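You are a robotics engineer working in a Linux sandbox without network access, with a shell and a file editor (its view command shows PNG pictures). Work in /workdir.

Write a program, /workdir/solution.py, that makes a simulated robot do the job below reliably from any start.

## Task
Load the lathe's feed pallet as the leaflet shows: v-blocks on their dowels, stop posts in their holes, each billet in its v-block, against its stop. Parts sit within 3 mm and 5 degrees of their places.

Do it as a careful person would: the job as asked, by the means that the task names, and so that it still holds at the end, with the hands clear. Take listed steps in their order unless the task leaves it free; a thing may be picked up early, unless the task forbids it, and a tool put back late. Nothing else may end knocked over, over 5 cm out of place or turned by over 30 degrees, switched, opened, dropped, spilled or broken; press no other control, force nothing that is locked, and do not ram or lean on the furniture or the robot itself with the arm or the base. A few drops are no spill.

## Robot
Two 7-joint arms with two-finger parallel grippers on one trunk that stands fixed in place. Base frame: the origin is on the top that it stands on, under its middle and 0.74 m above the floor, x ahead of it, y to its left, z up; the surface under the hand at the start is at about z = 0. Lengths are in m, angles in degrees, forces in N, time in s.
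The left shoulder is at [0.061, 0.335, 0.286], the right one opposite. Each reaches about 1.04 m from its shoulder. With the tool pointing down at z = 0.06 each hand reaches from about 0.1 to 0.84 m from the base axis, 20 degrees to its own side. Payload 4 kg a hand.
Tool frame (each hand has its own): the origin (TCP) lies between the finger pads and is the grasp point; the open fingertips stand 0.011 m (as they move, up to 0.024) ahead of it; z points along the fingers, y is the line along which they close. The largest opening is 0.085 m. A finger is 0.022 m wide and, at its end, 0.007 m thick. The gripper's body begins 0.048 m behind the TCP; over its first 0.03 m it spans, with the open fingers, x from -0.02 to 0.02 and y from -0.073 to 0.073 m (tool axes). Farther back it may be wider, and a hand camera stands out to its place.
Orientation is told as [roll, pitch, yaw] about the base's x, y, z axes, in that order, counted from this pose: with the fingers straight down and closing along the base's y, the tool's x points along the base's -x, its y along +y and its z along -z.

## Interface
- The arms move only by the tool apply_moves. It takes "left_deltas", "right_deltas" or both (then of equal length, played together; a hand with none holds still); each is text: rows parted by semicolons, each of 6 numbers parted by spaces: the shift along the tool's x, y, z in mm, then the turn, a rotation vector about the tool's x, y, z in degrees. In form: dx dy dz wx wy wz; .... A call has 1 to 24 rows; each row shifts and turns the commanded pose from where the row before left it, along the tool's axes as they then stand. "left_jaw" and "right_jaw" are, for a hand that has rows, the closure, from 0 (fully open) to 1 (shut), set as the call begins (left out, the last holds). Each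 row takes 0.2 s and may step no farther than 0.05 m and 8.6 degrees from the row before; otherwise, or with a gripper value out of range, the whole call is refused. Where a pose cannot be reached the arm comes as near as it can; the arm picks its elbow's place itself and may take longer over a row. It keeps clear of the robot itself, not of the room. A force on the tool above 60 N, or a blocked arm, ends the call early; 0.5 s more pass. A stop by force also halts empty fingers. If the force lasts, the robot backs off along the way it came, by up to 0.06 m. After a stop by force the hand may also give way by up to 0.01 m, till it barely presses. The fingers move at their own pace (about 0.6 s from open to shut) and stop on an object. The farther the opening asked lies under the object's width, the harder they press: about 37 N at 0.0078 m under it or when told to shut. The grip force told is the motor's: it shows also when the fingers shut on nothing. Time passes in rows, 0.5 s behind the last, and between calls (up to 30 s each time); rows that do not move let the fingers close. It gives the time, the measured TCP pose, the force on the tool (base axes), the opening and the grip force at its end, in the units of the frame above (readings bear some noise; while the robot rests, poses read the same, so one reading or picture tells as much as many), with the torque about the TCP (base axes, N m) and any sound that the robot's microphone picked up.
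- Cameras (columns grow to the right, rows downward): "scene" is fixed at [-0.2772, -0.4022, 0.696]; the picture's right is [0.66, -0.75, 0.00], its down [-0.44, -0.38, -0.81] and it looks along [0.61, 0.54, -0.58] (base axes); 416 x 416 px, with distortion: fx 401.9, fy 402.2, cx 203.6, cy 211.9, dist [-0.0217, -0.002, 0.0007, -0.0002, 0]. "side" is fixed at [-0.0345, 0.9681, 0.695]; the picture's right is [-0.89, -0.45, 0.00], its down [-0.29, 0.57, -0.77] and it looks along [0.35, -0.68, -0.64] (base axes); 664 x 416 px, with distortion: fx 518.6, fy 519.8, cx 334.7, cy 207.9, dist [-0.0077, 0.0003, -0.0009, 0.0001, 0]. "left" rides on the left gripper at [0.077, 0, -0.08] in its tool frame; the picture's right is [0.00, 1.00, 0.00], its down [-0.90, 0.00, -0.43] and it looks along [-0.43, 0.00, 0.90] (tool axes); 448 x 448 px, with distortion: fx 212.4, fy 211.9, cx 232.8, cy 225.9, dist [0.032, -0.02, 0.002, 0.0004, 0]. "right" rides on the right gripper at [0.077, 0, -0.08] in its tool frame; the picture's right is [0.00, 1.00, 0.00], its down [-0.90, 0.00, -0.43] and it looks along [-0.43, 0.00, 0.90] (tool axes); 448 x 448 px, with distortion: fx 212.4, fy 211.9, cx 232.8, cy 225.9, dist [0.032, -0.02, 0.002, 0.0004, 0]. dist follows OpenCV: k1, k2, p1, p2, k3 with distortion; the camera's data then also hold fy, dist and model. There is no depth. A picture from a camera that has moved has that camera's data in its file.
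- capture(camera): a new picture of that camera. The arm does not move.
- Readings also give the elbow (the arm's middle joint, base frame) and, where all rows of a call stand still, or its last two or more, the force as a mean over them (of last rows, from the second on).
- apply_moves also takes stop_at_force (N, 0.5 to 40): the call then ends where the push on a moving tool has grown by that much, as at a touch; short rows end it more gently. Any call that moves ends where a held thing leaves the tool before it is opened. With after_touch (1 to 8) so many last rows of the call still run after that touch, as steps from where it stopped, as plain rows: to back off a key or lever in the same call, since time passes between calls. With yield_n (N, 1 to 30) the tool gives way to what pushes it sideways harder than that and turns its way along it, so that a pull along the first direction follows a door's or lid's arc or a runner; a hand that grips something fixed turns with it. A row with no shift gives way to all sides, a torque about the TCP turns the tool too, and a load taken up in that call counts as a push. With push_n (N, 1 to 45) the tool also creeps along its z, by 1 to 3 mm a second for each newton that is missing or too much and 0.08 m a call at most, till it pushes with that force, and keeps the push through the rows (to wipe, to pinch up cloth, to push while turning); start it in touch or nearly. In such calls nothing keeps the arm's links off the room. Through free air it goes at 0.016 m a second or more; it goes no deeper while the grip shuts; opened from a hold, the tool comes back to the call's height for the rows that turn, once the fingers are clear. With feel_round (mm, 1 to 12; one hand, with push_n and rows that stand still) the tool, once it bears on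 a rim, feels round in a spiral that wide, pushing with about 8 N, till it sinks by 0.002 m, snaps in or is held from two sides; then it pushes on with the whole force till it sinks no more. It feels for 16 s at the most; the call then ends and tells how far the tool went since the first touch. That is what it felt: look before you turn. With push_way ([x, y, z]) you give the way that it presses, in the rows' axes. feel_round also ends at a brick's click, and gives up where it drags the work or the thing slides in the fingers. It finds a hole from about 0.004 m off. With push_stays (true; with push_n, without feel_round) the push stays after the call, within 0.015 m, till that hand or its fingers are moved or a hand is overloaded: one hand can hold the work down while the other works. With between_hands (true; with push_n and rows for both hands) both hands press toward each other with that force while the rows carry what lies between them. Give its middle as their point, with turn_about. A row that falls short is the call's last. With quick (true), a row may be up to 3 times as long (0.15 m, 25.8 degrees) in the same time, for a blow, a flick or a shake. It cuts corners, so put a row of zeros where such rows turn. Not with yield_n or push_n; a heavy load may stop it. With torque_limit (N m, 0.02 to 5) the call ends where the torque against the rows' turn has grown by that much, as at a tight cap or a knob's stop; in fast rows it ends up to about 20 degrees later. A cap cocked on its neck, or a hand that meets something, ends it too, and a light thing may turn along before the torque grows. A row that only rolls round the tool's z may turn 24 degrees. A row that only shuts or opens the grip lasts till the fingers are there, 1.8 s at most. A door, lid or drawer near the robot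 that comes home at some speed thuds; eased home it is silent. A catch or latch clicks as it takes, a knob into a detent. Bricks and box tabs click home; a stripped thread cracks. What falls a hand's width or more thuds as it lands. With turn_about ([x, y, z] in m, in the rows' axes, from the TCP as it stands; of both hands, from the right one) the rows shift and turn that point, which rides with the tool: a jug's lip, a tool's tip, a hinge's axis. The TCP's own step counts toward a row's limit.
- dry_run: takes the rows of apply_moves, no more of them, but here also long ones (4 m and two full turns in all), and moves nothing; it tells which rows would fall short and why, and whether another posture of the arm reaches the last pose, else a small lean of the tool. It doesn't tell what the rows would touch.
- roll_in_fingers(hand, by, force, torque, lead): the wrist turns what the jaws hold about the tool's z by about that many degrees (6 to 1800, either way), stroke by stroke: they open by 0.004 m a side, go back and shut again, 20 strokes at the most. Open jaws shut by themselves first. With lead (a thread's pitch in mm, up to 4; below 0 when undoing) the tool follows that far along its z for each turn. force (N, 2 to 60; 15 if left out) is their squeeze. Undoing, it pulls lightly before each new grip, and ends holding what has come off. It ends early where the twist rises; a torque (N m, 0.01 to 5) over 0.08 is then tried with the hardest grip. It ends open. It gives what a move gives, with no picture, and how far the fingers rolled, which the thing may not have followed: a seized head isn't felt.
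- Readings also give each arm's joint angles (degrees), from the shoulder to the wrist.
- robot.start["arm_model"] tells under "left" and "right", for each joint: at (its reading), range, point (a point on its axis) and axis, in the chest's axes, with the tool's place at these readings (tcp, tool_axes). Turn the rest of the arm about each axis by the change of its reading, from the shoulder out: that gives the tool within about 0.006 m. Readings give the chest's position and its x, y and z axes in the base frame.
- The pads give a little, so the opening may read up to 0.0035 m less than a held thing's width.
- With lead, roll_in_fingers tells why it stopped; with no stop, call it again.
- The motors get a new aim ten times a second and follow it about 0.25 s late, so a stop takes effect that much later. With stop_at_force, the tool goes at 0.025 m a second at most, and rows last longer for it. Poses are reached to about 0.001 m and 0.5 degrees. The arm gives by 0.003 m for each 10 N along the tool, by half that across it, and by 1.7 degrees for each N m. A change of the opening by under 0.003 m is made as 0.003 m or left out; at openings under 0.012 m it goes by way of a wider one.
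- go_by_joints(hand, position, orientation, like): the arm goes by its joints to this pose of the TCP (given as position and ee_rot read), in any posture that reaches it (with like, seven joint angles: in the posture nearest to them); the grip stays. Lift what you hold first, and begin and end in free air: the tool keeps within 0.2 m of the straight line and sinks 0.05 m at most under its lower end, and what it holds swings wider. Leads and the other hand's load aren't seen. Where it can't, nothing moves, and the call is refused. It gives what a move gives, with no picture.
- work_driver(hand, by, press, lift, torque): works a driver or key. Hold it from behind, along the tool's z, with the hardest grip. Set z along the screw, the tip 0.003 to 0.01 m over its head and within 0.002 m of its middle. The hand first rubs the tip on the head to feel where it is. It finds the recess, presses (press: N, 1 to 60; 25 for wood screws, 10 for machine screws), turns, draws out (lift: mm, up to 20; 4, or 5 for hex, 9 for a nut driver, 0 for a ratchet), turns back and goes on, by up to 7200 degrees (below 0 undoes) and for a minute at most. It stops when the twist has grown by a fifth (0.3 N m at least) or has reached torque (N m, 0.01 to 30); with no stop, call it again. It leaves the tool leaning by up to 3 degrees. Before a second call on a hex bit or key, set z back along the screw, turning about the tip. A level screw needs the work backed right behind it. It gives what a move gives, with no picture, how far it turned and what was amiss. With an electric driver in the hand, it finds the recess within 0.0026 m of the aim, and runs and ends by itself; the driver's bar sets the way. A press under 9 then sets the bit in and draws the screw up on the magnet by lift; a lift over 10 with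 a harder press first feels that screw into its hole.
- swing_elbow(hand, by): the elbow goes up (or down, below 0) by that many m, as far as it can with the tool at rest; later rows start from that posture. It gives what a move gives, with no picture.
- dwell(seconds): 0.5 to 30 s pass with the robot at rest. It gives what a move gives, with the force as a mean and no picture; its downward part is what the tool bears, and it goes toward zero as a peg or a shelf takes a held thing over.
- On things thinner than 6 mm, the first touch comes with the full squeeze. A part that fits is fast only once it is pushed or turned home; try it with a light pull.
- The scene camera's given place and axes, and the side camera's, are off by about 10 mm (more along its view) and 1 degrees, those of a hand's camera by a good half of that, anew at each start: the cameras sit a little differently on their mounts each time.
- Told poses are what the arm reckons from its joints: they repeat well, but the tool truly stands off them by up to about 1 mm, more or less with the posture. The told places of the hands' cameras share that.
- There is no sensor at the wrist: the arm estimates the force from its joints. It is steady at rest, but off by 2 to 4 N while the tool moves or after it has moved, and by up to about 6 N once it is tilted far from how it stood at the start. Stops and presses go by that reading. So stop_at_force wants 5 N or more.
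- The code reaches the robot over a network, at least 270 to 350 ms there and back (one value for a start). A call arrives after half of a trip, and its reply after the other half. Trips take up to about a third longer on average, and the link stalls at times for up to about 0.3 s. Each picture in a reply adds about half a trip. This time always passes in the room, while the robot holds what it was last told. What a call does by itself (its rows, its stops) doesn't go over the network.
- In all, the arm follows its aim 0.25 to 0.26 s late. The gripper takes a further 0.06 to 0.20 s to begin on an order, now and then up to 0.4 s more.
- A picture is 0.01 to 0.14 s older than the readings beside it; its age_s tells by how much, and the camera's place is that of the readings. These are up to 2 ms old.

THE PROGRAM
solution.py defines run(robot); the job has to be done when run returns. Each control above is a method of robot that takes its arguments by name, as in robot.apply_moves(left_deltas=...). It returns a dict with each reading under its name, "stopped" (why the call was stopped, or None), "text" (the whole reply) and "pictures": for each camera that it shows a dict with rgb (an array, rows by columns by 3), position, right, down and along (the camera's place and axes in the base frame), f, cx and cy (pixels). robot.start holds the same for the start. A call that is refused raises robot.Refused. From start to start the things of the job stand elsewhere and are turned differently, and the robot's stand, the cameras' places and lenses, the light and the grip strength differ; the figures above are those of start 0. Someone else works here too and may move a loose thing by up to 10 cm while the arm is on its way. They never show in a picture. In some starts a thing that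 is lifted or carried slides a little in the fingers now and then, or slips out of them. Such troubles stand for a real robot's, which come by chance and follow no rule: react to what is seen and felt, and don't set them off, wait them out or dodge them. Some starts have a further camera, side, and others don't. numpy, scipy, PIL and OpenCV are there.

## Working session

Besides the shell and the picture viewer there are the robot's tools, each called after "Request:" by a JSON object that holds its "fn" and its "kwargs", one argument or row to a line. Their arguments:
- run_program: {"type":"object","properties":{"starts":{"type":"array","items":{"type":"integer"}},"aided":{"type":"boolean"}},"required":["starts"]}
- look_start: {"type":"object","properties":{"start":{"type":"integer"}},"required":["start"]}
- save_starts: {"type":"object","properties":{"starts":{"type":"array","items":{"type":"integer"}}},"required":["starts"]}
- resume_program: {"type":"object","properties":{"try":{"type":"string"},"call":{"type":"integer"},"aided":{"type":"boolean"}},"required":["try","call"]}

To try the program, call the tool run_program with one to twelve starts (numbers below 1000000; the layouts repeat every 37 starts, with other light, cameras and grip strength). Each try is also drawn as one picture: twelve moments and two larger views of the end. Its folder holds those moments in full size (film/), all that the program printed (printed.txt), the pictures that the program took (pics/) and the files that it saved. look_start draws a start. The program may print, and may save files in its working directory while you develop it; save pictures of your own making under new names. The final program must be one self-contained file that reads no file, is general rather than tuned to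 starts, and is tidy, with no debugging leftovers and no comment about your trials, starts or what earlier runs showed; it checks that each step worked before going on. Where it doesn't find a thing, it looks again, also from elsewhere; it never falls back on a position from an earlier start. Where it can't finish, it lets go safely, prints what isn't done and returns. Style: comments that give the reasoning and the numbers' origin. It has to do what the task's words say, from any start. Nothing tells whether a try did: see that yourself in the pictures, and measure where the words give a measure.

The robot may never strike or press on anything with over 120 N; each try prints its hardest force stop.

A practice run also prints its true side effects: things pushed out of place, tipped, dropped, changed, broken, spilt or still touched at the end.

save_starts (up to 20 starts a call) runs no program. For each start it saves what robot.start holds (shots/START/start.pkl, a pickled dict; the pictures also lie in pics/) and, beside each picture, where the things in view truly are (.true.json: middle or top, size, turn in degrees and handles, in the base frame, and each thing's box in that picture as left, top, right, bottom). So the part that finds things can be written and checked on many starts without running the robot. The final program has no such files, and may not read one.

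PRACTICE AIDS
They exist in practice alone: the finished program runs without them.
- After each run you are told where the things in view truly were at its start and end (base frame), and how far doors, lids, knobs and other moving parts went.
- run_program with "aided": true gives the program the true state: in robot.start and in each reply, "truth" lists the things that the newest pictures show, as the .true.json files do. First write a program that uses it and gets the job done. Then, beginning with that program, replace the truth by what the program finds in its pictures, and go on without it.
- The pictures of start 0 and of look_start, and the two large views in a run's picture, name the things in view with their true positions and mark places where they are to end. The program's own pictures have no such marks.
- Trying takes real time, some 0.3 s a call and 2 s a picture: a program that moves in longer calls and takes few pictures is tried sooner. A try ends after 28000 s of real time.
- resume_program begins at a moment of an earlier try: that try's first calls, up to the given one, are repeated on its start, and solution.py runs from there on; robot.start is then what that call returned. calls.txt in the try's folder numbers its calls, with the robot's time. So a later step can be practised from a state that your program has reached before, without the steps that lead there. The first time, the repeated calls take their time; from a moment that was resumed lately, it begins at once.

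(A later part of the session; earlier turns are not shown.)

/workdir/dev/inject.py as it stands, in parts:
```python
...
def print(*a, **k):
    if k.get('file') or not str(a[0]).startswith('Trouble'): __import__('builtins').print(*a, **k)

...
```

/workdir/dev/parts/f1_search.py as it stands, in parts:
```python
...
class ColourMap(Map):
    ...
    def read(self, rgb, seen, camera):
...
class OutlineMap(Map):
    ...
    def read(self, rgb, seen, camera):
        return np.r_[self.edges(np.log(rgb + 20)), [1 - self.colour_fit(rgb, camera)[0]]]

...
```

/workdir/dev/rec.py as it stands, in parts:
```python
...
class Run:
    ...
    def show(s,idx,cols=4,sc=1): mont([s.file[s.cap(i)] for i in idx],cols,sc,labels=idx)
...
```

```bash
cd /workdir && cat dev/parts/h_scene.py dev/parts/g_plan.py
```

```text
# ----------------------------------------------------------------- the scene

SURE = 0.5      # a support well over the 0.3 that stray edges give by chance
ANY_WAY = (0.004, 0.004, 0.005, 8, 8, 10)       # the doubt about a part that has fallen


def fitting_doubt(part, views):
    """A single view cannot tell the height: a shiny part's highlights look like its edges from farther off."""
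    doubt = ANY_WAY if part.fallen else part.doubt
    return doubt if len(views) > 1 else np.minimum(doubt, (1, 1, 0.001, 3, 3, 90))


class Scene:
    """Where everything is, as far as the pictures have shown it."""

    def __init__(self):
        self.pallet = Thing("pallet", "pallet", pallet_shape(), [(np.eye(4), (0, 180))])
        self.rack = Thing("post rack", "wood", full_rack_shape(), [(np.eye(4), (0,))])
        self.parts = make_parts()
        self.bench = None                               # its top, as an area
        self.fixtures = list(ROBOT)
        self.backdrop = []                              # fixtures that hide no part

    def sights(self, *without):
        """What may hide a thing, or be mistaken for it."""
        return self.fixtures + [(thing.shape, thing.pose) for thing in (self.pallet, *self.parts)
                                if thing.pose is not None and thing not in without]

    def obstacles(self, *without):
        return self.backdrop + self.sights(*without)

    def beside_wall(self, side):
        return clearance(SHOULDER[side][None], [(WALL, self.rack.pose)], 1) < UPPER_ARM

    def parking(self, side):
        """Where an idle hand waits: out on its own side, as far as the wall allows."""
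        for bearing in (60, 30, 0, -15):
            T = from_polar(side, (0.34, MIRROR[side] * bearing, 0.40, 0, 0, 180))
            if clearance(np.vstack([hand_points(T, OPEN), link_points(side, T)]), self.backdrop, 0.1) > 0.075:
                break
        return T

    def barriers(self, side, *without):
        """All that an arm has to keep clear of."""
        return self.obstacles(*without) + arm_body(OTHER[side], self.parking(OTHER[side]))

    def seat(self, part):
        return self.pallet.pose @ part.place

    def set_pallet(self, pose):
        for part in self.parts:
            if part.done:
                part.pose = pose @ inv(self.pallet.pose) @ part.pose
        self.pallet.pose = pose

    def find_fixtures(self, views):
        """Pallet and rack, roughly: until the cameras are calibrated, each is fitted to one view."""
        area = (shift(0.35, 0, 0), 0.65, 0.75)          # all that is within reach
        for thing in (self.pallet, self.rack):
            if thing.pose is None:
                doubt = (0.006, 0.006, 0.008, 0.5, 0.5, 2)
                pose = search(thing, views, area, self.sights(), thing.rests, doubt, rough=True)[1]
                if pose is None:
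                    return False
                thing.pose = shift(*pose[:2, 3], 0) @ turn(heading(pose[:3, 0]) * Z)
            area = (thing.pose, 0.5, 0.5)               # farther off stand the racks of other benches
        if carry(inv(self.rack.pose), self.pallet.pose[:3, 3])[0] > 0:      # the pallet lies before the rack
            self.rack.pose = self.rack.pose @ turn(180 * Z)
        self.furnish([self.rack.pose @ shift(0.065, y, 0) for y in (-0.11, 0.12)])
        return True

    def furnish(self, leaflets):
        frame = self.rack.pose
        self.bench = (frame @ BENCH_TOP[0], *BENCH_TOP[1:])
        self.fixtures = ROBOT + [(RACK, frame)] + [(LEAFLET, pose) for pose in leaflets]
        self.backdrop = [(WALL, frame), (BILLET_RACK, frame)]

    def refine_fixtures(self, views):
        """The rack with its posts, and the leaflet, which stands some 0.09 behind it."""
        near = best_views(views, self.rack.shape, self.rack.pose, (), 4)
        frame = self.rack.pose = fit_pose(near, self.rack.shape, self.rack.pose, (0.006, 0.006, 0, 0, 0, 2))[0]
        for post, y in zip([part for part in self.parts if isinstance(part, Post)], RACK_HOLES):
            post.pose = frame @ shift(0, y, RACK_TOP)
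        near = best_views(views, LEAFLET, frame @ shift(0.09, 0.05, 0), (), 6, 0)
        pose, support = max((fit_pose(near, LEAFLET, frame @ shift(0.09, y, 0), (0.015, 0.02, 0, 0, 0, 2), axes=frame)
                             for y in np.arange(-0.15, 0.16, 0.05)), key=lambda fit: fit[1])
        self.furnish([pose] if support > SURE else [T for shape, T in self.fixtures if shape is LEAFLET])

    def possible(self, part, pose, slack=0.007):
        """Whether a part so placed keeps out of the bench and the pallet, within the error of far views."""
        middle = carry(pose, part.shape.middle)
        room = min(middle[2], clearance(middle[None], [(self.pallet.shape, self.pallet.pose)]))
        return room > min(part.shape.high - part.shape.low) / 2 - slack

    def lodged(self, part, pose):
        """Whether a fallen part could lie so: not in anything, and borne all round its middle.

        Only a post's spigot can be in something, in a hole; that holds it even where it leans.
        """
        pose = part.normal(pose)
        points = carry(pose, part.shape.skin)
        room = np.min([points[:, 2], *(shape.distance(carry(inv(T), points)) for shape, T in self.obstacles(part))], 0)
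        spigot = (part.shape.skin[:, 2] < 0) & isinstance(part, Post) & (pose[2, 2] > 0.9)
        borne = points[room < max(room.min(), 0) + 0.004] - carry(pose, part.shape.middle)
        steady = (borne @ circle(1, 0).T).max(0).min() > -0.001 or (room[spigot] < -0.004).any()
        on_bench = (abs(carry(inv(self.bench[0]), points.mean(0))[:2]) < np.add(self.bench[1:], 0.02)).all()
        sunk = min(room[~spigot].min(), points[:, 2].min()) < -0.005
        return steady and on_bench and not sunk and room.min() < 0.008

    def find(self, part, views, area):
        """Search an area for a part.  One that has fallen may lie any way up, and on other things."""
        def sift(pose, support):
            if not part.fallen:
                return support > part.faint and self.possible(part, pose)
            if self.lodged(part, pose):
                return True
            # The racks' shapes are known only roughly, so what two views show plainly is believed anyway.
            return (support > part.plain and self.possible(part, pose)
                    and len(best_views(views, part.shape, pose, others, 2)) == len(views[:2]))

        rests, others = part.rests[:1], self.sights(part)
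        if part.fallen:
            levels = (0, PLATE_TOP, PLATE_TOP + GROOVE + 0.003)     # on the bench, on the pallet, in a v-block
            rests = [(raised(rest, level), yaws) for level in levels for rest, yaws in part.rests]
            others = self.sights(part, self.pallet)
        for kind in part.maps:
            pose = search(part, views, area, others, rests + part.stands, fitting_doubt(part, views), sift, by=kind)[1]
            if pose is None:
                continue
            part.pose = part.normal(raised(pose, max(0, -carry(pose, part.shape.corners)[:, 2].min())))
            # A fallen part may be leaning, so its support is judged only after measuring.
            if (not part.fallen or len(views) < 2
                    or self.measure(part, best_views(views, part.shape, pose, others, 3, 0)) > part.faint):
                return True
            part.pose = None
        return False

    def find_all(self, views):
        """Search anew for the loose blocks and billets, those with the most telling colours first."""
        loose = [part for part in self.parts if not (part.done or part.held or isinstance(part, Post))]
        for part in loose:
            if part.pose is not None:
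                self.lose(part)
        for part in sorted(loose, key=lambda part: list(COLOURS).index(part.colour)):
            self.find(part, views, self.bench)

    def measure(self, part, views):
        """Measure a loose part; returns the support.  In doubt, also try it higher, lower, leaning and reversed."""
        best = self.refit(part, views, fitting_doubt(part, views))
        for _ in range(2 if part.fallen or best < 0.6 else 0):
            pivot, start = shift(carry(part.pose, part.shape.middle)), part.pose
            level = [axis for axis in start[:3, :3].T if abs(axis[2]) < 0.6]
            changes = [shift(0.012 * Z), shift(-0.012 * Z), turn(180 * Z), turn(180 * level[0])]
            for change in changes + [turn(tilt * axis) for axis in level for tilt in (-22, 22)]:
                pose, support = fit_pose(views, part.shape, pivot @ change @ inv(pivot) @ start, ANY_WAY,
                                         self.sights(part))
                if support > best + 0.03 and self.lodged(part, pose):
                    part.pose, best = part.normal(pose), support
            if part.pose is start:
                break
        return best

    def refit(self, part, views, doubt):
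        """Measure a part again where it is thought to be.  Returns the support."""
        pose, support = fit_pose(views, part.shape, part.pose, doubt, self.sights(part))
        if not self.possible(part, pose, 0.003):
            return 0
        if support > part.faint:
            part.pose = part.normal(pose)
        return support

    def lose(self, part):
        part.last_seen, part.last_rest = carry(part.pose, part.shape.middle), part.pose
        part.pose, part.done = None, False

    def tell_apart(self, billet, diameter):
        """In bright light aluminium and nylon look alike; the diameter that the fingers felt tells which it is."""
        for other in self.parts:
            if (isinstance(other, Billet) and not other.done and other.length == billet.length
                    and abs(other.diameter - diameter) < 0.001):
                billet.pose, other.pose = other.pose, billet.pose
                return True
        return False

    def showing(self, part, view):
        """The support that a view gives to a part within 15 mm of where it is thought to be."""
        fits = [fit_pose([view], part.shape, part.pose, doubt, self.sights(part))
                for doubt in (fitting_doubt(part, [view]), ANY_WAY)]
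        return max(support * (part.offset(pose)[0] < 0.015) for pose, support in fits)

    def check(self, part, view):
        """Whether a loose part is still there.  If not, it is searched for: it may have been moved by 0.1.

        A billet that was moved along its axis still fits its old place fairly well, so the places are compared.
        """
        start, support = part.pose, self.showing(part, view)
        if support > (0.8 if isinstance(part, Billet) else part.faint):
            return True
        self.lose(part)
        found = self.find(part, [view], (shift(*part.last_seen[:2], 0), 0.15, 0.15))
        moved = found and part.offset(start)[0] > 0.008 and self.showing(part, view) > support + 0.03
        if moved or support <= part.faint:
            return False
        part.pose = start
        return True

    def check_round(self, point, view, but):
        """Follow the blocks and billets that lie near a point and in full view, in case one was moved."""
        for part in self.parts:
            if part is but or part.pose is None or part.done or isinstance(part, Post):
                continue
            points = carry(part.pose, part.shape.probes)
            if norm(points.mean(0) - point) < 0.16 and view.sees(points, self.sights(part)).mean() > 0.85:
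                if not self.check(part, view) and part.pose is None:
                    part.pose = part.last_rest      # it stays an obstacle till it is seen elsewhere

    def check_pallet(self, view, held=()):
        """Measure the pallet again, and search for it if it has been moved.  Returns whether it was seen."""
        pallet = self.pallet
        pose, support = fit_pose([view], pallet.shape, pallet.pose, (0.003, 0.003, 0.001, 0, 0, 0.7),
                                 [*self.sights(pallet), *held])
        if support < SURE:
            pose = search(pallet, [view], (pallet.pose, 0.34, 0.24), [*self.fixtures, *held], pallet.rests,
                          (0.008, 0.008, 0.001, 0, 0, 2))[1]
        if pose is not None:
            self.set_pallet(pose)
        return pose is not None

    def stop_gap(self, billet, views, guess):
        """How far a billet in its groove is from its stop, and the support.  The groove fixes all else."""
        seat = self.seat(billet)
        pose, support = fit_pose(views, billet.shape, seat @ shift(-guess * Z), (0.0004, 0.0004, 0.003, 0.3, 0.3, 0),
                                 self.sights(billet, self.pallet), axes=seat)
        return -(inv(seat) @ pose)[2, 3], support

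    def ring_shows(self, post, views):
        """The support for the ring round a post's hole.  A post covers it; seen from above, the two look alike."""
        return fit_pose(views, RING, self.seat(post), (0.0007, 0.0007, 0, 0, 0, 0), self.sights(post, self.pallet))[1]

    def seated(self, part, views):
        """Whether a part is seen in its place.

        A block or post that is not on its dowels or in its hole stands over 10 mm
        too high.  A billet may lie anywhere along its groove; 3 mm are allowed.
        """
        if isinstance(part, Post) and self.ring_shows(part, views) > 0.75:
            return False
        if self.refit(part, views, (0.002, 0.002, 0.002, 2, 2, 2)) < 0.45:
            return False
        distance, angle = part.offset(self.seat(part))
        near = distance < 0.006 and angle < 6
        return near and (not isinstance(part, Billet) or abs(self.stop_gap(part, views, 0)[0]) < 0.0018)

    def grid(self, step, margin):
        frame, *halves = self.bench
        xs, ys = (np.linspace(margin - half, half - margin, round(2 * (half - margin) / step) + 1) for half in halves)
        return carry(frame, box(xs, ys, (0,)))

    def spare_seats(self, part):
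        """(cost, pose) on free patches of the bench, where a part can be set down and taken anew."""
        obstacles, points, spots = self.obstacles(part), self.grid(0.03, 0.10), {}
        tight = 60 * (0.12 - np.array([clearance(point[None] + 0.004 * Z, obstacles, 0.12) for point in points]))
        tight += sum(5 * (norm(points - T[:3, 3], axis=1) < 0.1) for _, T in part.failures)
        awkward = np.array([abs(norm((points - shoulder)[:, :2], axis=1) - 0.48) for shoulder in SHOULDER.values()])
        for costs in tight + 8 * awkward + 3 * awkward[::-1]:       # the two best patches for each arm
            for _ in range(2):
                best = costs.argmin()
                spots[best] = costs[best]
                costs[norm(points - points[best], axis=1) < 0.1] = np.inf
        seats = []
        rests = [turn(twist(part.place)[3:])] + [rest for rest, _ in part.rests]
        for rest in {tuple(rest[2, :3].round(2)): rest for rest in rests}.values():
            upright = rest[2, :3] @ part.place[2, :3]       # 1 as on the pallet, 0 on its side
            rest = raised(rest, -carry(rest, part.shape.corners)[:, 2].min())
            seats += [(cost + ON_SIDE * (1 - upright), shift(points[k]) @ turn(yaw * Z) @ rest)
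                      for k, cost in spots.items() for yaw in range(0, 360, 45) if upright > -0.1]
        return seats


# ------------------------------------------------------------------ planning

PAD_HALF = 0.011        # half a finger's width
LEANS = (0, *(sign * lean for lean in (8, 16, 24, 30, 36, 42, 48, 55) for sign in (1, -1)))
HOVER = 0.06            # height over a grip or a seat at which free moves end
# Costs are counted so that a lean of 25 degrees is 1.
DETOUR = 5              # the cost of setting a part down on the way
ON_SIDE = 8             # and of laying it on its side there

# A way to take hold of a part: the tool's pose, the gap on the part and the gap on the way to it.  The
# part then goes to its place, or aside to be taken anew, or is only dragged by the shut fingertips.
Move = namedtuple("Move", "cost side tool width opening aside drag", defaults=(np.inf,) + (None,) * 6)


def raised(T, height):
    return shift(0, 0, height) @ T


def backed(T, distance):
    """The tool drawn back between its pads, as nearly straight up as they allow."""
    return shift(distance * unit(Z - T[2, 1] * T[:3, 1])) @ T


def hand_points(T, gap):
    return carry(T, hand_shape(round(gap * 1000)).skin)


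def effort(side, T):
    """How little a tool pose is liked: upright and well within reach is best."""
    lean = np.degrees(np.arccos(np.clip(-T[2, 2], -1, 1)))
    if lean > 65:
        return np.inf
    worst = max(strain(side, T), strain(side, raised(T, HOVER)))
    return (lean / 25) ** 2 + 2 * worst ** 2 if worst < 1 else np.inf


def crowding(side, T, width, opening, obstacles, least=0.0005):
    """A cost for little room round the hand as it comes, grips and leaves; infinite where it would touch."""
    if clearance(link_points(side, T), obstacles, 0.08) < 0.07:
        return np.inf
    closed = hand_points(T, width)
    if closed[:, 2].min() < least or clearance(closed, obstacles, 0.003) < least:
        return np.inf
    points = np.vstack([hand_points(backed(T, h), opening) for h in (0, 0.012, 0.03, HOVER)])
    room = clearance(points, obstacles, 0.006)
    if min(room, points[:, 2].min()) < least:
        return np.inf
    # The robot keeps the hand farther from its own columns than it needs to, and may stop short there.
    return (0.006 - room) / 0.004 + 5 * (clearance(hand_points(T, OPEN), ROBOT) < 0.012)


def grasps(part, pose):
    """(cost, tool pose, width) for the ways to hold a part that lies at pose."""
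    floor = max(0, carry(pose, part.shape.corners)[:, 2].min())
    for centre, across, width, cost in part.holds:
        centre, across = carry(pose, centre), pose[:3, :3] @ across
        if abs(across[2]) > 0.45:
            continue
        down = unit(across[2] * across - Z)
        deepest = min(part.depth, centre[2] - floor - 0.003 - abs(across[2]) * (width / 2 + 0.012))
        for (depth, extra), lean, sign in itertools.product(((deepest, 0), (deepest / 2, 1)), LEANS, (1, -1)):
            if depth < 0.0015:
                continue
            # The pads' lowest corner lies depth under the centre, and the centre
            # lies in the middle of the span of the pads that reaches below it.
            fingers = turn(lean * across)[:3, :3] @ down
            sine, cosine = abs(np.sin(np.radians(lean))), np.cos(np.radians(lean))
            span = min(2 * PAD_HALF, depth / max(sine, 1e-6))
            bite = (depth - span / 2 * sine) / cosine
            low_side = np.sign(lean) * np.cross(fingers, across)
            T = shift(centre - (fingertip(width) - bite) * fingers - (PAD_HALF - span / 2) * low_side)
            T[:3, :3] = np.c_[np.cross(sign * across, fingers), sign * across, fingers]
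            yield cost + extra + (2 * PAD_HALF - span) / 0.010, T, width


def best_put(side, part, grip, width, seats, obstacles, limit=np.inf, least=0.0005):
    """The cheapest way to set a held part on one of seats, (cost, pose): cost and the part's pose."""
    options = [(cost + effort(side, seat @ spin @ inv(grip)), seat @ spin)
               for cost, seat in seats for spin in part.spins]
    best = (np.inf, None)
    for cost, pose in sorted(options, key=lambda o: o[0]):
        if cost >= min(limit, best[0]):
            break
        cost += crowding(side, pose @ inv(grip), width, min(width + 0.008, OPEN), obstacles, least)
        if cost < best[0]:
            best = (cost, pose)
    return best


def best_move(part, pose, seats, obstacles, handicap=lambda side, T: 0, limit=np.inf):
    """The cheapest Move under a limit that takes a part from pose to one of seats, or anywhere if they are None.

    obstacles are given for each side; handicap(side, tool pose) is an added cost.
    """
    options = [(cost + handicap(side, T) + effort(side, T), side, T, width)
               for cost, T, width in grasps(part, pose) for side in SHOULDER]
    best = Move()
    for cost, side, T, width in sorted(options, key=lambda o: o[0]):
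        if cost >= limit:
            break
        if clearance(hand_points(T, width + 0.003), [(part.shape, pose)], 0.001) < 0:
            continue
        extra, opening = min((extra + crowding(side, T, width, opening, obstacles[side]), opening)
                             for extra, opening in enumerate(np.minimum((width + 0.016, width + 0.007), OPEN)))
        cost += extra
        if seats and cost < limit:
            cost += best_put(side, part, inv(T) @ pose, width, seats, obstacles[side], limit - cost)[0]
        if cost < limit:
            best, limit = Move(cost, side, T, width, opening), cost
    return best


def resting_on(part, T):
    """The tool raised from T till its shut fingertips stand 2 mm over a part's top, or over its groove."""
    fingers, heights = carry(T, finger_shape(0).skin), np.arange(0, 0.06, 0.001)
    swept = fingers[fingers[:, 2] < fingers[:, 2].min() + 0.03] + heights[:, None, None] * Z
    gaps = part.shape.distance(carry(inv(part.pose), swept.reshape(-1, 3))).reshape(len(heights), -1)
    return raised(T, heights[gaps.min(1) < 0].max(initial=0) + 0.002)


def ways_out(part, obstacles):
    """(cost, shift) for ways along the bench to where the fingers can get round a part, without rolling it."""
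    points = carry(raised(part.pose, 0.004), part.shape.skin)
    for angle in heading(part.pose[:3, 2]) + np.arange(0, 360, 180 if isinstance(part, Round) else 30):
        for length in (0.04, 0.07, 0.10):
            way = length * turn(angle * Z)[:3, 0]
            if clearance(np.vstack([points + k * way for k in (0.2, 0.4, 0.6, 0.8, 1)]), obstacles["left"]) < -0.001:
                break
            grip = best_move(part, shift(way) @ part.pose, None, obstacles, limit=12)
            if grip.side:
                yield 20 * length + grip.cost, way


def best_drag(part, obstacles, handicap):
    """The cheapest Move that draws a part out of a tight place, with the shut fingertips pressed on it."""
    middle = carry(part.pose, part.shape.middle)
    leans = [0 * X] + [lean * turn(a * Z)[:3, 0] for lean, step in ((15, 45), (30, 20), (38, 10), (46, 8), (53, 8))
                       for a in range(0, 360, step)]
    tools = [turn(lean) @ turn(spin * Z) @ DOWN for lean in leans for spin in range(0, 360, 20)]
    tools = [shift(middle - fingertip(0) * tool[:3, 2]) @ tool for tool in tools]
    best, ways = Move(), sorted(ways_out(part, obstacles), key=lambda o: o[0])
    for side, T in itertools.product(SHOULDER, tools if ways else ()):
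        if effort(side, T) < best.cost:
            T = resting_on(part, T)
            cost = handicap(side, T) + effort(side, T) + 4 * crowding(side, T, 0, 0, obstacles[side])
            for extra, way in ways:
                hindrance = (effort(side, U) + crowding(side, U, 0, 0, obstacles[side], 0.002)
                             for U in (shift(k * way) @ T for k in (0.2, 0.5, 1)))
                if cost + extra < best.cost and sum(hindrance) < np.inf:
                    best = Move(cost + extra, side, T, 0, 0, drag=way)
    return best


def route(arm, goal, obstacles, gap):
    """Poses from where the arm is to goal, at the lowest level that is clear; None if there is none."""
    side = arm.side
    cloud = hand_shape(round(gap * 1000)).skin
    if arm.load:
        cloud = np.vstack([cloud, carry(arm.grip, arm.load.shape.skin)])

    def room(T):
        points = carry(T, cloud)
        return min(points[:, 2].min(), clearance(points, obstacles, 0.02),
                   clearance(link_points(side, T), obstacles, 0.08) - 0.06)

    # Near its two ends a path may be as tight, and as near the joints' limits, as the ends are.
    ends = [(T[:3, 3], room(T) - 0.002) for T in (arm.aim, goal)]
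    limit = max(1, strain(side, arm.aim) + 0.1)

    def free(T, margin):
        need = min([margin] + [least + 0.15 * norm((T[:3, 3] - at)[:2]) for at, least in ends])
        return strain(side, T) <= limit and room(T) >= need

    def lift(polar, level):
        """At the edge of its reach the arm has to draw in as it rises."""
        polar = np.r_[polar[:2], level, polar[3:]]
        while polar[0] > 0.5 and strain(side, from_polar(side, polar)) > limit - 0.05:
            polar[0] -= 0.005
        return polar

    start, end = to_polar(side, arm.aim), to_polar(side, goal)
    levels = (0, 0.11, 0.14, 0.18, 0.24, 0.33, 0.40)
    for margin, level, radius in itertools.product((0.018, 0.010), levels, (None, 0.36, 0.5)):
        lifted = [lift(p, level) if level > p[2] else p for p in (start, end)]
        detour = [np.r_[radius, p[1:]] for p in lifted] if radius else []
        poses = polar_path(side, [start, lifted[0], *detour, lifted[1], end], 0.03)
        if all(free(T, margin) for T in poses):
            return poses or [goal]
    return None
```

```bash
cd /workdir && grep -n -i "force\|stop" runs/040_start535/log.txt | head -40
```

```text
83:153 302s plan stop post 1 0.33 left [0.5, -25.86, 0.07, -3.48, 7.2, 205.77] (0.016, np.float64(0.032), None, None)
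84:157 309s refit stop post 1 0.76 moved(0.5 -0.2 -0.4)0.4deg err(-1.0 0.3 -0.9) tilt 0
85:157 309s plan stop post 1 0.33 left [0.5, -26.06, 0.07, -3.2, 7.34, 205.99] (0.016, np.float64(0.032), None, None)
88:164 324s LETGO stop post 1 (351.2 198.3 133.0)
90:165 326s HUNT stop post 1
91:171 339s search stop post 1 0.23 (429.9 237.5 11.8) up(-1.0 0.0 -0.0) err(-3.1 -2.5 3.8) tilt 90
92:171 339s refit stop post 1 0.00 moved(6.9 4.0 -5.7)4.6deg err(3.7 1.5 -5.7) tilt 90
93:171 339s TRUTH stop post 1 ([0.433, 0.24, 0.008], 90, -166.0) sup 0.56 found 3.4mm 1deg
94:171 339s plan stop post 1 24.00 left [0.35, -39.11, 0.04, 30.0, -0.46, 99.11] (0, 0, None, array([-0.01646844,  0.06803521,  0.        ]))
95:175 374s refit stop post 1 0.62 moved(-2.9 2.0 -0.3)0.3deg err(0.3 1.1 -0.3) tilt 90
96:175 374s plan stop post 1 24.00 left [0.34, -39.17, 0.04, 30.0, -0.43, 99.17] (0, 0, None, array([-0.01684889,  0.067942  ,  0.        ]))
98:177 396s DRAG stop post 1 (-16.8 67.9 0.0)
99:178 398s STOP stopped in row 9 (left hand): the force on the tool passed its limit at 60 N (the readings are from after the stop); the commanded pose is now the measured one
100:179 400s HUNT stop post 1
101:186 417s search stop post 1 0.17 (433.3 244.7 8.5) up(-1.0 -0.0 -0.0) err(-3.7 0.7 0.5) tilt 90
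102:186 417s refit stop post 1 0.63 moved(6.2 0.8 2.0)6.6deg err(2.5 1.5 2.0) tilt 90
103:186 417s TRUTH stop post 1 ([0.437, 0.244, 0.008], 90, -168.0) sup 0.65 found 0.7mm 2deg
104:186 417s plan stop post 1 24.00 right [0.64, 70.45, 0.04, -29.58, -4.97, 89.55] (0, 0, None, array([-0.01388916,  0.06860825,  0.        ]))
105:193 469s refit stop post 1 0.63 moved(1.1 0.3 -1.1)2.5deg err(3.0 1.5 -1.1) tilt 90
106:193 469s plan stop post 1 30.69 right [0.54, 74.69, 0.03, -42.32, -22.65, 118.16] (np.float64(0.065), np.float64(0.081), True, None)
107:197 486s refit stop post 1 0.59 moved(0.6 -0.0 0.7)2.7deg err(3.6 1.5 0.7) tilt 90
108:197 486s plan stop post 1 26.56 right [0.54, 74.84, 0.03, -42.77, -21.78, 116.98] (np.float64(0.065), np.float64(0.081), True, None)
111:201 504s TROUBLE the fingers did not close on the stop post 1 as they should
112:202 507s HUNT stop post 1
113:212 536s search stop post 1 0.17 (438.3 243.6 8.1) up(-1.0 -0.0 0.0) err(1.3 0.6 0.1) tilt 90
114:212 536s refit stop post 1 0.66 moved(0.0 0.0 0.1)2.1deg err(1.4 0.6 0.1) tilt 90
115:212 536s TRUTH stop post 1 ([0.437, 0.243, 0.008], 90, -166.0) sup 0.65 found 0.3mm 0deg
116:212 536s plan stop post 1 24.00 right [0.64, 70.45, 0.04, -29.58, -4.98, 69.55] (0, 0, None, array([-0.01555096,  0.06825077,  0.        ]))
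117:212 536s plan stop post 2 0.49 left [0.44, -29.18, 0.07, 8.0, -0.13, 89.09] (0.016, np.float64(0.032), None, None)
118:216 572s refit stop post 2 0.73 moved(1.3 0.2 -0.1)0.1deg err(-0.1 0.7 -0.6) tilt 0
119:216 572s plan stop post 2 0.47 left [0.44, -29.08, 0.07, 8.0, -0.2, 88.99] (0.016, np.float64(0.032), None, None)
122:222 584s STOP stopped in row 3 (left hand): the held thing left the tool; the commanded pose is now the measured one
124:223 586s plan stop post 1 24.00 right [0.64, 70.45, 0.04, -29.58, -4.98, 69.55] (0, 0, None, array([-0.01555096,  0.06825077,  0.        ]))
125:223 586s HUNT stop post 2
126:230 627s search stop post 2 0.28 (455.0 133.3 27.1) up(-1.0 0.0 0.0) err(-4.0 0.3 1.1) tilt 90
127:230 627s refit stop post 2 0.62 moved(-0.1 0.0 0.1)0.0deg err(-4.1 0.3 1.2) tilt 90
128:230 627s TRUTH stop post 2 ([0.459, 0.133, 0.026], 90, 0.0) sup 0.59 found 5.1mm 4deg
129:230 627s plan stop post 2 8.21 right [0.45, 30.33, 0.05, 35.92, -21.77, 238.78] (0.016, np.float64(0.032), None, None)
130:237 667s refit stop post 2 0.59 moved(1.3 0.2 -1.2)1.7deg err(-2.8 0.5 -0.0) tilt 90
131:237 667s plan stop post 2 7.90 right [0.46, 29.74, 0.05, 36.63, -20.55, 240.7] (0.016, np.float64(0.032), None, None)
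```

```bash
cd /workdir && sed -n 88,104p runs/040_start535/log.txt; sed -n 174,182p runs/040_start535/calls.txt | cut -c1-600; cat dev/rec.py; cat dev/parts/e_arm.py
```

```text
164 324s LETGO stop post 1 (351.2 198.3 133.0)
164 324s TROUBLE the left hand was let go: the held thing left the tool
165 326s HUNT stop post 1
171 339s search stop post 1 0.23 (429.9 237.5 11.8) up(-1.0 0.0 -0.0) err(-3.1 -2.5 3.8) tilt 90
171 339s refit stop post 1 0.00 moved(6.9 4.0 -5.7)4.6deg err(3.7 1.5 -5.7) tilt 90
171 339s TRUTH stop post 1 ([0.433, 0.24, 0.008], 90, -166.0) sup 0.56 found 3.4mm 1deg
171 339s plan stop post 1 24.00 left [0.35, -39.11, 0.04, 30.0, -0.46, 99.11] (0, 0, None, array([-0.01646844,  0.06803521,  0.        ]))
175 374s refit stop post 1 0.62 moved(-2.9 2.0 -0.3)0.3deg err(0.3 1.1 -0.3) tilt 90
175 374s plan stop post 1 24.00 left [0.34, -39.17, 0.04, 30.0, -0.43, 99.17] (0, 0, None, array([-0.01684889,  0.067942  ,  0.        ]))
177 396s guarded free off (-0.1 -0.4 0.3) 0.4deg F (1.9 0.2 1.0)
177 396s DRAG stop post 1 (-16.8 67.9 0.0)
178 398s STOP stopped in row 9 (left hand): the force on the tool passed its limit at 60 N (the readings are from after the stop); the commanded pose is now the measured one
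179 400s HUNT stop post 1
186 417s search stop post 1 0.17 (433.3 244.7 8.5) up(-1.0 -0.0 -0.0) err(-3.7 0.7 0.5) tilt 90
186 417s refit stop post 1 0.63 moved(6.2 0.8 2.0)6.6deg err(2.5 1.5 2.0) tilt 90
186 417s TRUTH stop post 1 ([0.437, 0.244, 0.008], 90, -168.0) sup 0.65 found 0.7mm 2deg
186 417s plan stop post 1 24.00 right [0.64, 70.45, 0.04, -29.58, -4.97, 89.55] (0, 0, None, array([-0.01388916,  0.06860825,  0.        ]))
174 374.2 s apply_moves
175 374.5 s capture
176 393.5 s apply_moves
177 395.8 s apply_moves
178 398.2 s apply_moves
179 399.9 s apply_moves
180 405.6 s apply_moves
181 407.9 s apply_moves
182 408.2 s capture
exec(open('/workdir/dev/lib.py').read())
np.set_printoptions(suppress=True,precision=2,linewidth=160)
class Run:
    def __init__(s,run):
        s.d=glob.glob(f'/workdir/runs/{run}')[0]; s.C=pickle.load(open(s.d+'/calls.pkl','rb'))
        s.caps=[i+1 for i,c in enumerate(s.C) if c[0]=='capture']
        fs=sorted((f for f in glob.glob(s.d+'/pics/*.png') if '/000_' not in f),key=lambda f:int(f.split('/')[-1].split('_')[0]))
        s.file=dict(zip(s.caps,fs)); s.M={h:Camera() for h in('left','right')}
        st=pickle.load(open(s.d+'/state.pkl','rb')); s.M['right'].mount,s.M['left'].mount=st['mounts'][0],st['mounts'][-1]
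        s.log=open(s.d+'/log.txt').read().split('\n')
        sup=[float(l.split()[3]) for l in s.log if ' mount ' in l]
        s.M['right'].mount=next((m for m,q in zip(st['mounts'],sup) if q>.67),st['mounts'][0])
        for h in s.M: s.M[h].bench=bench_tones([v for v in map(s.view,s.caps[:8]) if v.side==h])
    def picture(s,i):
        n,k,r=s.C[i-1]; side=k['camera']; p=dict(r['pictures'][side]); p['rgb']=cv2.imread(s.file[i])[...,::-1]
        gap=next((c[2][side+'_finger_gap'] for c in s.C[i-2::-1] if side+'_finger_gap' in c[2]),.085)
        return p,gap,side,r.get('truth')
    def view(s,i):
        p,gap,side,t=s.picture(i); v=View(p,gap,s.M[side]); v.side=side; v.truth=t; v.i=i; v.gap=gap; return v
    def cap(s,i): return max(c for c in s.caps if c<=i)
    def show(s,idx,cols=4,sc=1): mont([s.file[s.cap(i)] for i in idx],cols,sc,labels=idx)
def near(v,name,pt=None):
    ts=[t for t in v.truth if name in t['name']]
    pt=carry(v.hand,np.array([0,0,.03])) if pt is None else pt
    return min(ts,key=lambda t:norm(np.array(t['centre'])-pt))
def cpose(t,shape):
    T=tpose(t); return shift(np.array(t['centre'])-carry(T,shape.middle))@T
def scene_of(R):
    """Scene as begin() would have it, from the recorded views."""
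    f=R.d+'/scene.pkl'; S=Scene()
    if not glob.glob(f):
        n=int([l for l in R.log if ' mount ' in l][-1].split()[0])
        V=[R.view(i) for i in R.caps if i<=n]
        assert S.find_fixtures(V[:8])
        S.pallet.pose=max((fit_pose(V[8:],S.pallet.shape,S.pallet.pose@turn(a*Z),(.005,.005,.001,0,0,1)) for a in (0,180)),key=lambda r:r[1])[0]
        S.refine_fixtures(V)
        for p in S.missing(): S.find(p,V,S.bench)
        pickle.dump((S.pallet.pose,S.rack.pose,[T for s,T in S.fixtures if s is LEAFLET],[p.pose for p in S.parts]),open(f,'wb'))
    S.pallet.pose,S.rack.pose,L,P=pickle.load(open(f,'rb')); S.furnish(L)
    for p,T in zip(S.parts,P): p.pose=T
    return S
class Fake:
    def __init__(s,R,i):
        s.start={}
        for c in R.C[:i]: s.start.update(c[2])
def arm_at(R,i,side):
    a=Arm(Fake(R,i),side); a.camera=R.M[side]; return a
def snaps(R,tag=None): return [s for s in pickle.load(open(R.d+'/state.pkl','rb'))['snaps'] if tag in (None,s['tag'])]
_S=[]
def restore(s):
    if not _S: _S.append(Scene())
    S=_S[0]; S.pallet.pose,S.rack.pose=s['pallet'],s['rack']; S.furnish(s['leaflets'])
    for p,q in zip(S.parts,s['parts']): p.pose,p.done,p.held,p.failures=q
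    return S,S.parts[s['part']]
# ------------------------------------------------------------------ the arms
# The lengths are those of robot.start["arm_model"].

SHOULDER = {"left": np.array([0.06, 0.33, 0.2857]), "right": np.array([0.06, -0.33, 0.2857])}
MIRROR = {"left": 1, "right": -1}
OTHER = {"left": "right", "right": "left"}
UPPER_ARM, FOREARM, HAND = 0.4208, 0.3143, 0.3095
OPEN = 0.0853                           # the gap at a closure of 0; it falls in proportion
DOWN = np.diag([-1.0, 1, -1, 1])        # the tool's axes at roll, pitch and yaw 0
ROD = Shape(drum(0.06, -0.03, 0.35))    # about one link of an arm


class Trouble(Exception):
    """A step did not work as planned; the job goes on from what the pictures show."""


def posture(side, T):
    """Joint angles, elbow and wrist for a tool pose, with the elbow straight up."""
    shoulder, fingers, s = SHOULDER[side], T[:3, 2], MIRROR[side]
    wrist = T[:3, 3] - HAND * fingers
    reach, out = norm(wrist - shoulder), unit(wrist - shoulder)
    hinge = unit(np.cross(Z, out))
    cosine = np.clip((UPPER_ARM ** 2 + reach ** 2 - FOREARM ** 2) / (2 * UPPER_ARM * reach), -1, 1)
    upper = cosine * out + np.sqrt(1 - cosine ** 2) * np.cross(out, hinge)
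    elbow = shoulder + UPPER_ARM * upper
    fore = unit(wrist - elbow)
    bend = unit(np.cross(fore, fingers))
    angles = [-s * heading(out), angle_about(Z, upper, hinge), 0, angle_about(upper, fore, hinge),
              s * angle_about(hinge, bend, fore), angle_about(fore, fingers, bend),
              s * angle_about(-bend, T[:3, 1], fingers)]
    return np.array(angles), elbow, wrist


def strain(side, T):
    """0 for an easy pose, 1 at the edge of the joints' ranges, more where it is out of reach.

    The edges lie a little inside the ranges, and away from a straight elbow or
    wrist, where the arm could not move the tool in every direction.
    """
    q = posture(side, T)[0]
    return max(0, (abs(q[0]) - 140) / 25, (q[3] - 128) / 14, (45 - q[3]) / 27, (abs(q[4]) - 90) / 60,
               (q[5] - 100) / 13, (30 - q[5]) / 16, (abs(q[6]) - 135) / 33)


def to_polar(side, T):
    """A pose as: the wrist's radius and bearing from the shoulder, the TCP's height, the
    tool's lean (a level rotation vector) and its spin, both seen along that bearing.

    Paths that are straight in these numbers stay within reach and never wind
    the last joint through its stop, which lies at a spin of 0 and 360.
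    """
    angles, _, wrist = posture(side, T)
    out = wrist - SHOULDER[side]
    seen = turn(-heading(out) * Z) @ T
    lean = unit(np.cross(-Z, seen[:3, 2])) * np.degrees(np.arccos(np.clip(-seen[2, 2], -1, 1)))
    about = 180 - MIRROR[side] * angles[6]
    spin = about + wrap(heading((turn(-lean) @ seen @ DOWN)[:, 0]) - about)
    return np.array([norm(out[:2]), heading(out), T[2, 3], lean[0], lean[1], spin])


def from_polar(side, polar):
    radius, bearing, height, lean_x, lean_y, spin = polar
    swing = turn(bearing * Z)
    T = swing @ turn([lean_x, lean_y, 0]) @ turn(spin * Z) @ DOWN
    T[:3, 3] = SHOULDER[side] + radius * swing[:3, 0] + HAND * T[:3, 2]
    T[2, 3] = height
    return T


def pointing(side, point, height, spin):
    """A pose at a height that points the tool at a point of the bench, with the wrist within easy reach."""
    out = (point - SHOULDER[side])[:2]
    radius = np.clip(norm(out), 0.32, 0.60)
    lean = np.degrees(np.arctan2(norm(out) - radius, height + HAND))
    return from_polar(side, (radius, heading(out), height, 0, -lean, spin))


def polar_path(side, stops, step):
    """Poses through the polar stops, at most step and 7 degrees apart (a row may have 8.6)."""
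    poses = [from_polar(side, stops[0])]
    for a, b in zip(stops, stops[1:]):
        for count in itertools.count(1):
            leg = [from_polar(side, a + (b - a) * k / count) for k in range(count + 1)]
            gaps = np.array([apart(p, q) for p, q in zip(leg, leg[1:])])
            if (gaps <= (step, 7)).all():
                break
        poses += leg[1:] if gaps.max() > 1e-6 else []
    return poses[1:]


def link_points(side, T):
    """Points along the middle of the upper arm and the forearm.

    The arm picks its elbow's place itself: between straight up and swung
    outward, the farther the higher the last joint reads, by 40 degrees at most.
    """
    angles, elbow, wrist = posture(side, T)
    shoulder = SHOULDER[side]
    swing = -MIRROR[side] * np.clip(12 + 0.2 * angles[6], 0, 40) * unit(wrist - shoulder)
    elbows = (elbow, shoulder + carry(turn(swing), elbow - shoulder))
    return np.vstack([np.r_[np.linspace(shoulder, e, 8)[4:], np.linspace(e, wrist, 7)[1:]] for e in elbows])


def arm_body(side, T):
    """An arm at a tool pose, as obstacles for the other one."""
    _, elbow, wrist = posture(side, T)
    ways = [unit(end - elbow) for end in (SHOULDER[side], wrist)]
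    return [(hand_shape(85), T)] + [(ROD, shift(elbow) @ turn(180 * unit(way + Z))) for way in ways]


class Arm:
    """One arm, its gripper and its camera."""

    def __init__(self, robot, side):
        self.robot, self.side = robot, side
        self.camera = Camera()
        self.load = None                # the thing in the fingers
        self.grip = None                # its pose in the tool frame
        self.width = None               # and its width between the pads
        self.note(robot.start)
        self.aim = self.pose            # rows count from the commanded pose, so it is kept track of

    def note(self, reply):
        def reading(name):
            return np.array(reply[f"{self.side}_{name}"], float)
        self.pose = shift(reading("position"))
        self.pose[:3, :3] = Rotation.from_euler("xyz", reading("ee_rot"), degrees=True).as_matrix()
        self.pose = self.pose @ DOWN
        self.gap = float(reading("finger_gap"))
        self.elbow = reading("elbow")
        self.stopped = reply.get("stopped")

    def follow(self, poses, gap=None, **options):
        """Go through poses, one row each.  Returns False where the call was stopped."""
        if gap is not None:
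            options[f"{self.side}_jaw"] = float(np.clip(1 - gap / OPEN, 0, 1))
        for first in range(0, len(poses), 24):
            part = poses[first:first + 24]
            rows = [twist(inv(a) @ b) * [1000, 1000, 1000, 1, 1, 1] for a, b in zip([self.aim, *part], part)]
            options[f"{self.side}_deltas"] = ";".join(" ".join(f"{v:.3f}" for v in row) for row in rows)
            try:
                self.note(self.robot.apply_moves(**options))
            except self.robot.Refused as refusal:
                raise Trouble(f"a move of the {self.side} hand was refused: {refusal}") from refusal
            if self.stopped:
                self.aim = self.pose
                return False
            self.aim = part[-1]
        return True

    def line(self, goal, step=0.02, gap=None, **options):
        """Go straight to goal, and come to rest there."""
        way = twist(inv(self.aim) @ goal)
        count = int(max(norm(way[:3]) / step, norm(way[3:]) / 6)) + 1
        poses = [self.aim @ untwist(way * k / count) for k in range(1, count + 1)]
        return self.follow(poses + [goal], gap, **options)

    def reach(self, goal, within=0.003):
        """Go straight to goal through free air, making up for the joints' friction and the load's weight."""
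        for _ in range(4):
            distance, angle = apart(self.pose, goal)
            if distance < within and angle < 900 * within:      # 0.4 degrees are as good as 0.45 mm
                return
            self.aim = self.pose
            if not self.line(goal, 0.012):
                raise Trouble(f"the {self.side} hand was {self.stopped}")
        if apart(self.pose, goal)[0] > 0.004:
            raise Trouble(f"the {self.side} hand fell short")

    def fingers(self, gap):
        """Open or close; the still rows cover the gripper's delay and travel."""
        self.follow([self.aim] * 4, gap)

    def settle(self, height):
        """Press gently on down to a height, giving way sideways, so that a taper can lead the load in."""
        self.aim = self.pose
        self.line(shift(0, 0, height - self.pose[2, 3]) @ self.pose, 0.0015, yield_n=2, stop_at_force=10)
        self.aim = self.pose

    def feel_in(self):
        """Feel round for a hole while pressing straight down."""
        self.follow([self.aim] * 2, push_n=8, feel_round=6, push_way=(-self.pose[2, :3]).tolist())
        self.aim = self.pose

    def holding(self):
        return self.gap > self.width - 0.005 and "left the" not in (self.stopped or "")

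    def swing(self, goal):
        """Go by the joints, into the posture that posture() describes."""
        orientation = Rotation.from_matrix((goal @ DOWN)[:3, :3]).as_euler("xyz", degrees=True)
        self.note(self.robot.go_by_joints(hand=self.side, position=goal[:3, 3].tolist(),
                                          orientation=orientation.tolist(),
                                          like=posture(self.side, goal)[0].tolist()))
        self.aim = self.pose

    def raise_elbow(self):
        """Put the elbow back on top, if it has swung aside by more than some 15 degrees."""
        drop = posture(self.side, self.pose)[1][2] - self.elbow[2]
        if drop > 0.01:
            with suppress(self.robot.Refused):
                self.note(self.robot.swing_elbow(hand=self.side, by=float(drop)))
                self.aim = self.pose

    def look(self):
        return View(self.robot.capture(camera=self.side)["pictures"][self.side], self.gap, self.camera)
```

```bash
cd /workdir && grep -n "post 5" runs/040_start531/log.txt | cut -c1-220 | tail -40; echo; grep -n "post 1" runs/040_start543/log.txt | cut -c1-220 | tail -50
```

```text
215:379 1029s plan stop post 5 5.81 left [0.57, 5.53, 0.07, -15.17, 32.65, 204.93] (0.016, np.float64(0.032), None, None)
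216:383 1043s refit stop post 5 0.80 moved(0.1 -0.2 0.3)0.5deg err(-0.5 0.3 -0.2) tilt 0
217:383 1043s plan stop post 5 5.81 left [0.57, 5.49, 0.07, -15.14, 32.66, 205.0] (0.016, np.float64(0.032), None, None)
220:390 1059s LETGO stop post 5 (197.8 374.7 134.0)
222:391 1061s HUNT stop post 5
223:397 1074s search stop post 5 0.13 None 
224:404 1102s search stop post 5 0.13 None 
225:411 1128s search stop post 5 0.13 None 
226:418 1159s search stop post 5 0.13 None 
227:425 1183s search stop post 5 0.13 None 
228:436 1230s search stop post 5 0.13 None 
229:443 1264s search stop post 5 0.13 None 
230:453 1317s search stop post 5 0.13 None 
231:462 1362s search stop post 5 0.13 None 
232:474 1420s search stop post 5 0.13 None 
233:483 1464s search stop post 5 0.13 None 
234:490 1493s search stop post 5 0.13 None 
235:497 1528s search stop post 5 0.13 None 
241:497 1528s TROUBLE the stop post 5 was not found
242:497 1528s TRUTH stop post 5 ([0.205, 0.367, 0.044], 90, -84.0) sup 0.68 found None

84:154 325s plan stop post 1 0.66 left [0.46, -28.46, 0.07, 0.0, -0.0, 298.11] (0.016, np.float64(0.032), None, None)
85:161 347s refit stop post 1 0.69 moved(1.7 0.5 -1.3)0.2deg err(-0.7 0.2 -1.8) tilt 0
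86:161 347s plan stop post 1 0.15 left [0.46, -28.27, 0.07, -0.05, 0.09, 297.91] (0.016, np.float64(0.032), None, None)
89:167 360s LETGO stop post 1 (464.3 112.1 129.6)
90:167 360s TROUBLE lifting the stop post 1, the hand was let go: the held thing left the tool
91:168 362s HUNT stop post 1
92:174 373s search stop post 1 0.13 None 
93:181 404s search stop post 1 0.13 None 
94:190 445s search stop post 1 0.13 None 
95:197 480s search stop post 1 0.13 None 
96:207 526s search stop post 1 0.13 None 
97:214 561s search stop post 1 0.13 None 
98:221 597s search stop post 1 0.13 None 
99:228 631s search stop post 1 0.13 None 
100:236 671s search stop post 1 0.13 None 
101:244 713s search stop post 1 0.13 None 
102:252 750s search stop post 1 0.13 None 
103:259 780s search stop post 1 0.13 None 
104:266 817s search stop post 1 0.13 None 
110:266 817s TROUBLE the stop post 1 was not found
111:266 817s TRUTH stop post 1 ([0.543, 0.11, 0.028], 137, -94.0) sup 0.57 found None
```

```bash
cd /workdir && cat > dev/t_a.py <<'E'
exec(open('/workdir/dev/rec.py').read())
R=Run('040_start535')
for i in (176,177,178,179):
    n,k,r=R.C[i-1]
    print(i,n,{a:(b if len(str(b))<900 else str(b)[:900]) for a,b in k.items()})
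    print({a:b for a,b in r.items() if a.startswith('left') or a in('stopped','time')})
R.show([175,182,183,186],cols=2,sc=1)
E
python3 dev/t_a.py; grep -n "DRAG" -A1 runs/0[34]*_start*/log.txt | grep -v "^--" | cut -c1-200 | head -80
```

```text
176 apply_moves {'left_jaw': 1.0, 'left_deltas': '5.680 2.589 9.588 -0.128 -0.008 -0.094;0.000 -0.000 0.000 0.000 -0.000 0.000'}
{'stopped': None, 'time': 393.5, 'left_position': [0.4228, 0.233, 0.0713], 'left_ee_rot': [-5.8, -29.5, 61.4], 'left_ft_force': [-1.6, -1.7, 0.9], 'left_torque': [0.32, -0.18, 0.15], 'left_finger_gap': 0.0, 'left_grasp_force': 14.3, 'left_joint angles': [24.4, 35.9, -20.0, 125.9, 68.7, 45.4, 18.2], 'left_elbow': [0.2858, 0.2342, 0.6281], "left joints allow a turn about the tool's z of": [160.0, -330.0]}
177 apply_moves {'stop_at_force': 8, 'left_deltas': '2.281 -0.074 4.143 -0.021 -0.001 -0.016;2.281 -0.075 4.143 -0.021 -0.001 -0.016;2.281 -0.076 4.142 -0.021 -0.001 -0.016;2.281 -0.077 4.142 -0.021 -0.001 -0.016;2.281 -0.077 4.142 -0.021 -0.001 -0.016;2.281 -0.078 4.142 -0.021 -0.001 -0.016;0.000 0.000 0.000 0.000 0.000 0.000'}
{'stopped': None, 'time': 395.8, 'left_position': [0.4254, 0.2314, 0.0434], 'left_ee_rot': [-5.3, -29.5, 61.5], 'left_ft_force': [1.9, 0.2, 1.0], 'left_torque': [-0.05, 0.26, 0.23], 'left_finger_gap': 0.0, 'left_grasp_force': 14.4, 'left_joint angles': [25.9, 40.4, -18.0, 125.5, 72.9, 43.9, 13.0], 'left_elbow': [0.3068, 0.2171, 0.6072], "left joints allow a turn about the tool's z of": [170.0, -330.0]}
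178 apply_moves {'push_n': 12, 'push_way': [0.492403876506104, 0.0868240888334653, 0.8660254037844387], 'left_deltas': '-0.000 0.000 0.000 0.000 -0.000 0.000;-0.000 0.000 0.000 0.000 -0.000 0.000;-0.000 0.000 0.000 0.000 -0.000 0.000;-0.000 0.000 0.000 0.000 -0.000 0.000;-0.000 0.000 0.000 0.000 -0.000 0.000;-2.367 2.606 1.085 0.000 -0.000 0.000;-2.367 2.606 1.085 0.000 -0.000 0.000;-2.367 2.606 1.085 0.000 -0.000 0.000;-2.367 2.606 1.085 0.000 -0.000 0.000;-2.367 2.606 1.085 0.000 -0.000 0.000;-2.367 2.606 1.085 0.000 -0.000 0.000;-2.367 2.606 1.085 0.000 -0.000 0.000;-2.367 2.606 1.085 0.000 -0.000 0.000;-2.367 2.606 1.085 0.000 -0.000 0.000;-2.367 2.606 1.085 0.000 -0.000 0.000;-2.367 2.606 1.085 0.000 -0.000 0.000;-2.367 2.606 1.085 0.000 -0.000 0.000;-2.367 2.606 1.085 0.000 -0.000 0.000;-2.367 2.606 1.085 0.000 -0.000 0.000;-2.367 2.606 1.085 0.000 -0.000 0.000;-2.367 2.606 1.085 0.000 -0.000 0.000;-2.367 2.606 1.085 0.000 -0.000 0.000;-2.367 2.606 1.085 0.000 -0.000 0.000;-2.367 2.606 1.085 0.000 -'}
{'stopped': 'stopped in row 9 (left hand): the force on the tool passed its limit at 60 N (the readings are from after the stop); the commanded pose is now the measured one', 'time': 398.2, 'left_position': [0.4246, 0.2347, 0.039], 'left_ee_rot': [-5.7, -29.4, 61.6], 'left_ft_force': [0.4, 0.1, -1.1], 'left_torque': [0.04, -0.06, 0.09], 'left_finger_gap': 0.0, 'left_grasp_force': 0.1, 'left_joint angles': [26.0, 40.9, -17.3, 126.4, 75.0, 43.0, 11.0], 'left_elbow': [0.3091, 0.215, 0.605], "left joints allow a turn about the tool's z of": [170.0, -330.0]}
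179 apply_moves {'left_deltas': '-9.855 -0.000 -17.403 -0.000 -0.000 -0.000;-9.855 -0.000 -17.403 -0.000 -0.000 -0.000;-9.855 -0.000 -17.403 -0.000 -0.000 -0.000;0.000 -0.000 -0.000 -0.000 -0.000 -0.000'}
{'stopped': None, 'time': 399.9, 'left_position': [0.4197, 0.2383, 0.0988], 'left_ee_rot': [-5.7, -29.4, 61.7], 'left_ft_force': [1.2, 0.1, -0.1], 'left_torque': [0.01, 0.23, 0.08], 'left_finger_gap': 0.0, 'left_grasp_force': 0.0, 'left_joint angles': [22.5, 31.4, -21.7, 125.7, 63.5, 47.2, 24.3], 'left_elbow': [0.263, 0.2521, 0.646], "left joints allow a turn about the tool's z of": [160.0, -330.0]}
runs/034_start375/log.txt:99:223 504s DRAG red v-block (0.0 70.0 0.0)
runs/034_start375/log.txt-100-250 564s TRUTH red v-block ([0.88, -0.161, 0.016], 0, -12.0) sup 0.78 found None
runs/034_start375/log.txt:192:536 1252s DRAG stop post 4 (-99.2 12.8 0.0)
runs/034_start375/log.txt-193-538 1260s plan stop post 1 17.91 right [0.46, 36.27, 0.03, -0.0, 0.0, 162.08] (0.016, np.float64(0.032), True, None)
runs/034_start375/log.txt:227:657 1605s DRAG stop post 1 (-37.7 -13.3 0.0)
runs/034_start375/log.txt-228-680 1641s TRUTH stop post 1 ([0.41, -0.067, 0.008], 90, 109.0) sup 0.62 found None
runs/034_start382/log.txt:162:300 722s DRAG stop post 3 (19.4 67.3 0.0)
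runs/034_start382/log.txt-163-308 740s TRUTH stop post 3 ([0.414, 0.19, 0.008], 90, -15.0) sup 0.53 found None
runs/035_start461/log.txt:155:258 715s DRAG stop post 3 (25.2 -96.8 0.0)
runs/035_start461/log.txt-156-260 722s HUNT stop post 3
runs/037_start505/log.txt:83:157 411s DRAG white v-block (-12.6 -38.0 0.0)
runs/037_start505/log.txt-84-159 419s HUNT white v-block
runs/037_start505/log.txt:92:173 488s DRAG white v-block (-28.1 -28.5 0.0)
runs/037_start505/log.txt-93-175 496s HUNT white v-block
runs/037_start505/log.txt:120:211 615s DRAG white v-block (36.8 -15.6 0.0)
runs/037_start505/log.txt-121-213 622s HUNT white v-block
runs/037_start505/log.txt:129:225 686s DRAG white v-block (39.5 -6.1 0.0)
runs/037_start505/log.txt-130-227 693s HUNT white v-block
runs/037_start505/log.txt:138:240 761s DRAG white v-block (-32.0 24.0 0.0)
runs/037_start505/log.txt-139-244 776s cpu 291
runs/040_start523/log.txt:103:313 738s DRAG red v-block (0.0 70.0 0.0)
runs/040_start523/log.txt-104-315 745s HUNT red v-block
runs/040_start535/log.txt:98:177 396s DRAG stop post 1 (-16.8 67.9 0.0)
runs/040_start535/log.txt-99-178 398s STOP stopped in row 9 (left hand): the force on the tool passed its limit at 60 N (the readings are from after the stop); the commanded pose is now the measured o
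runs/040_start535/log.txt:279:460 1536s DRAG stop post 1 (-22.9 66.2 0.0)
runs/040_start535/log.txt-280-462 1543s HUNT stop post 1
```

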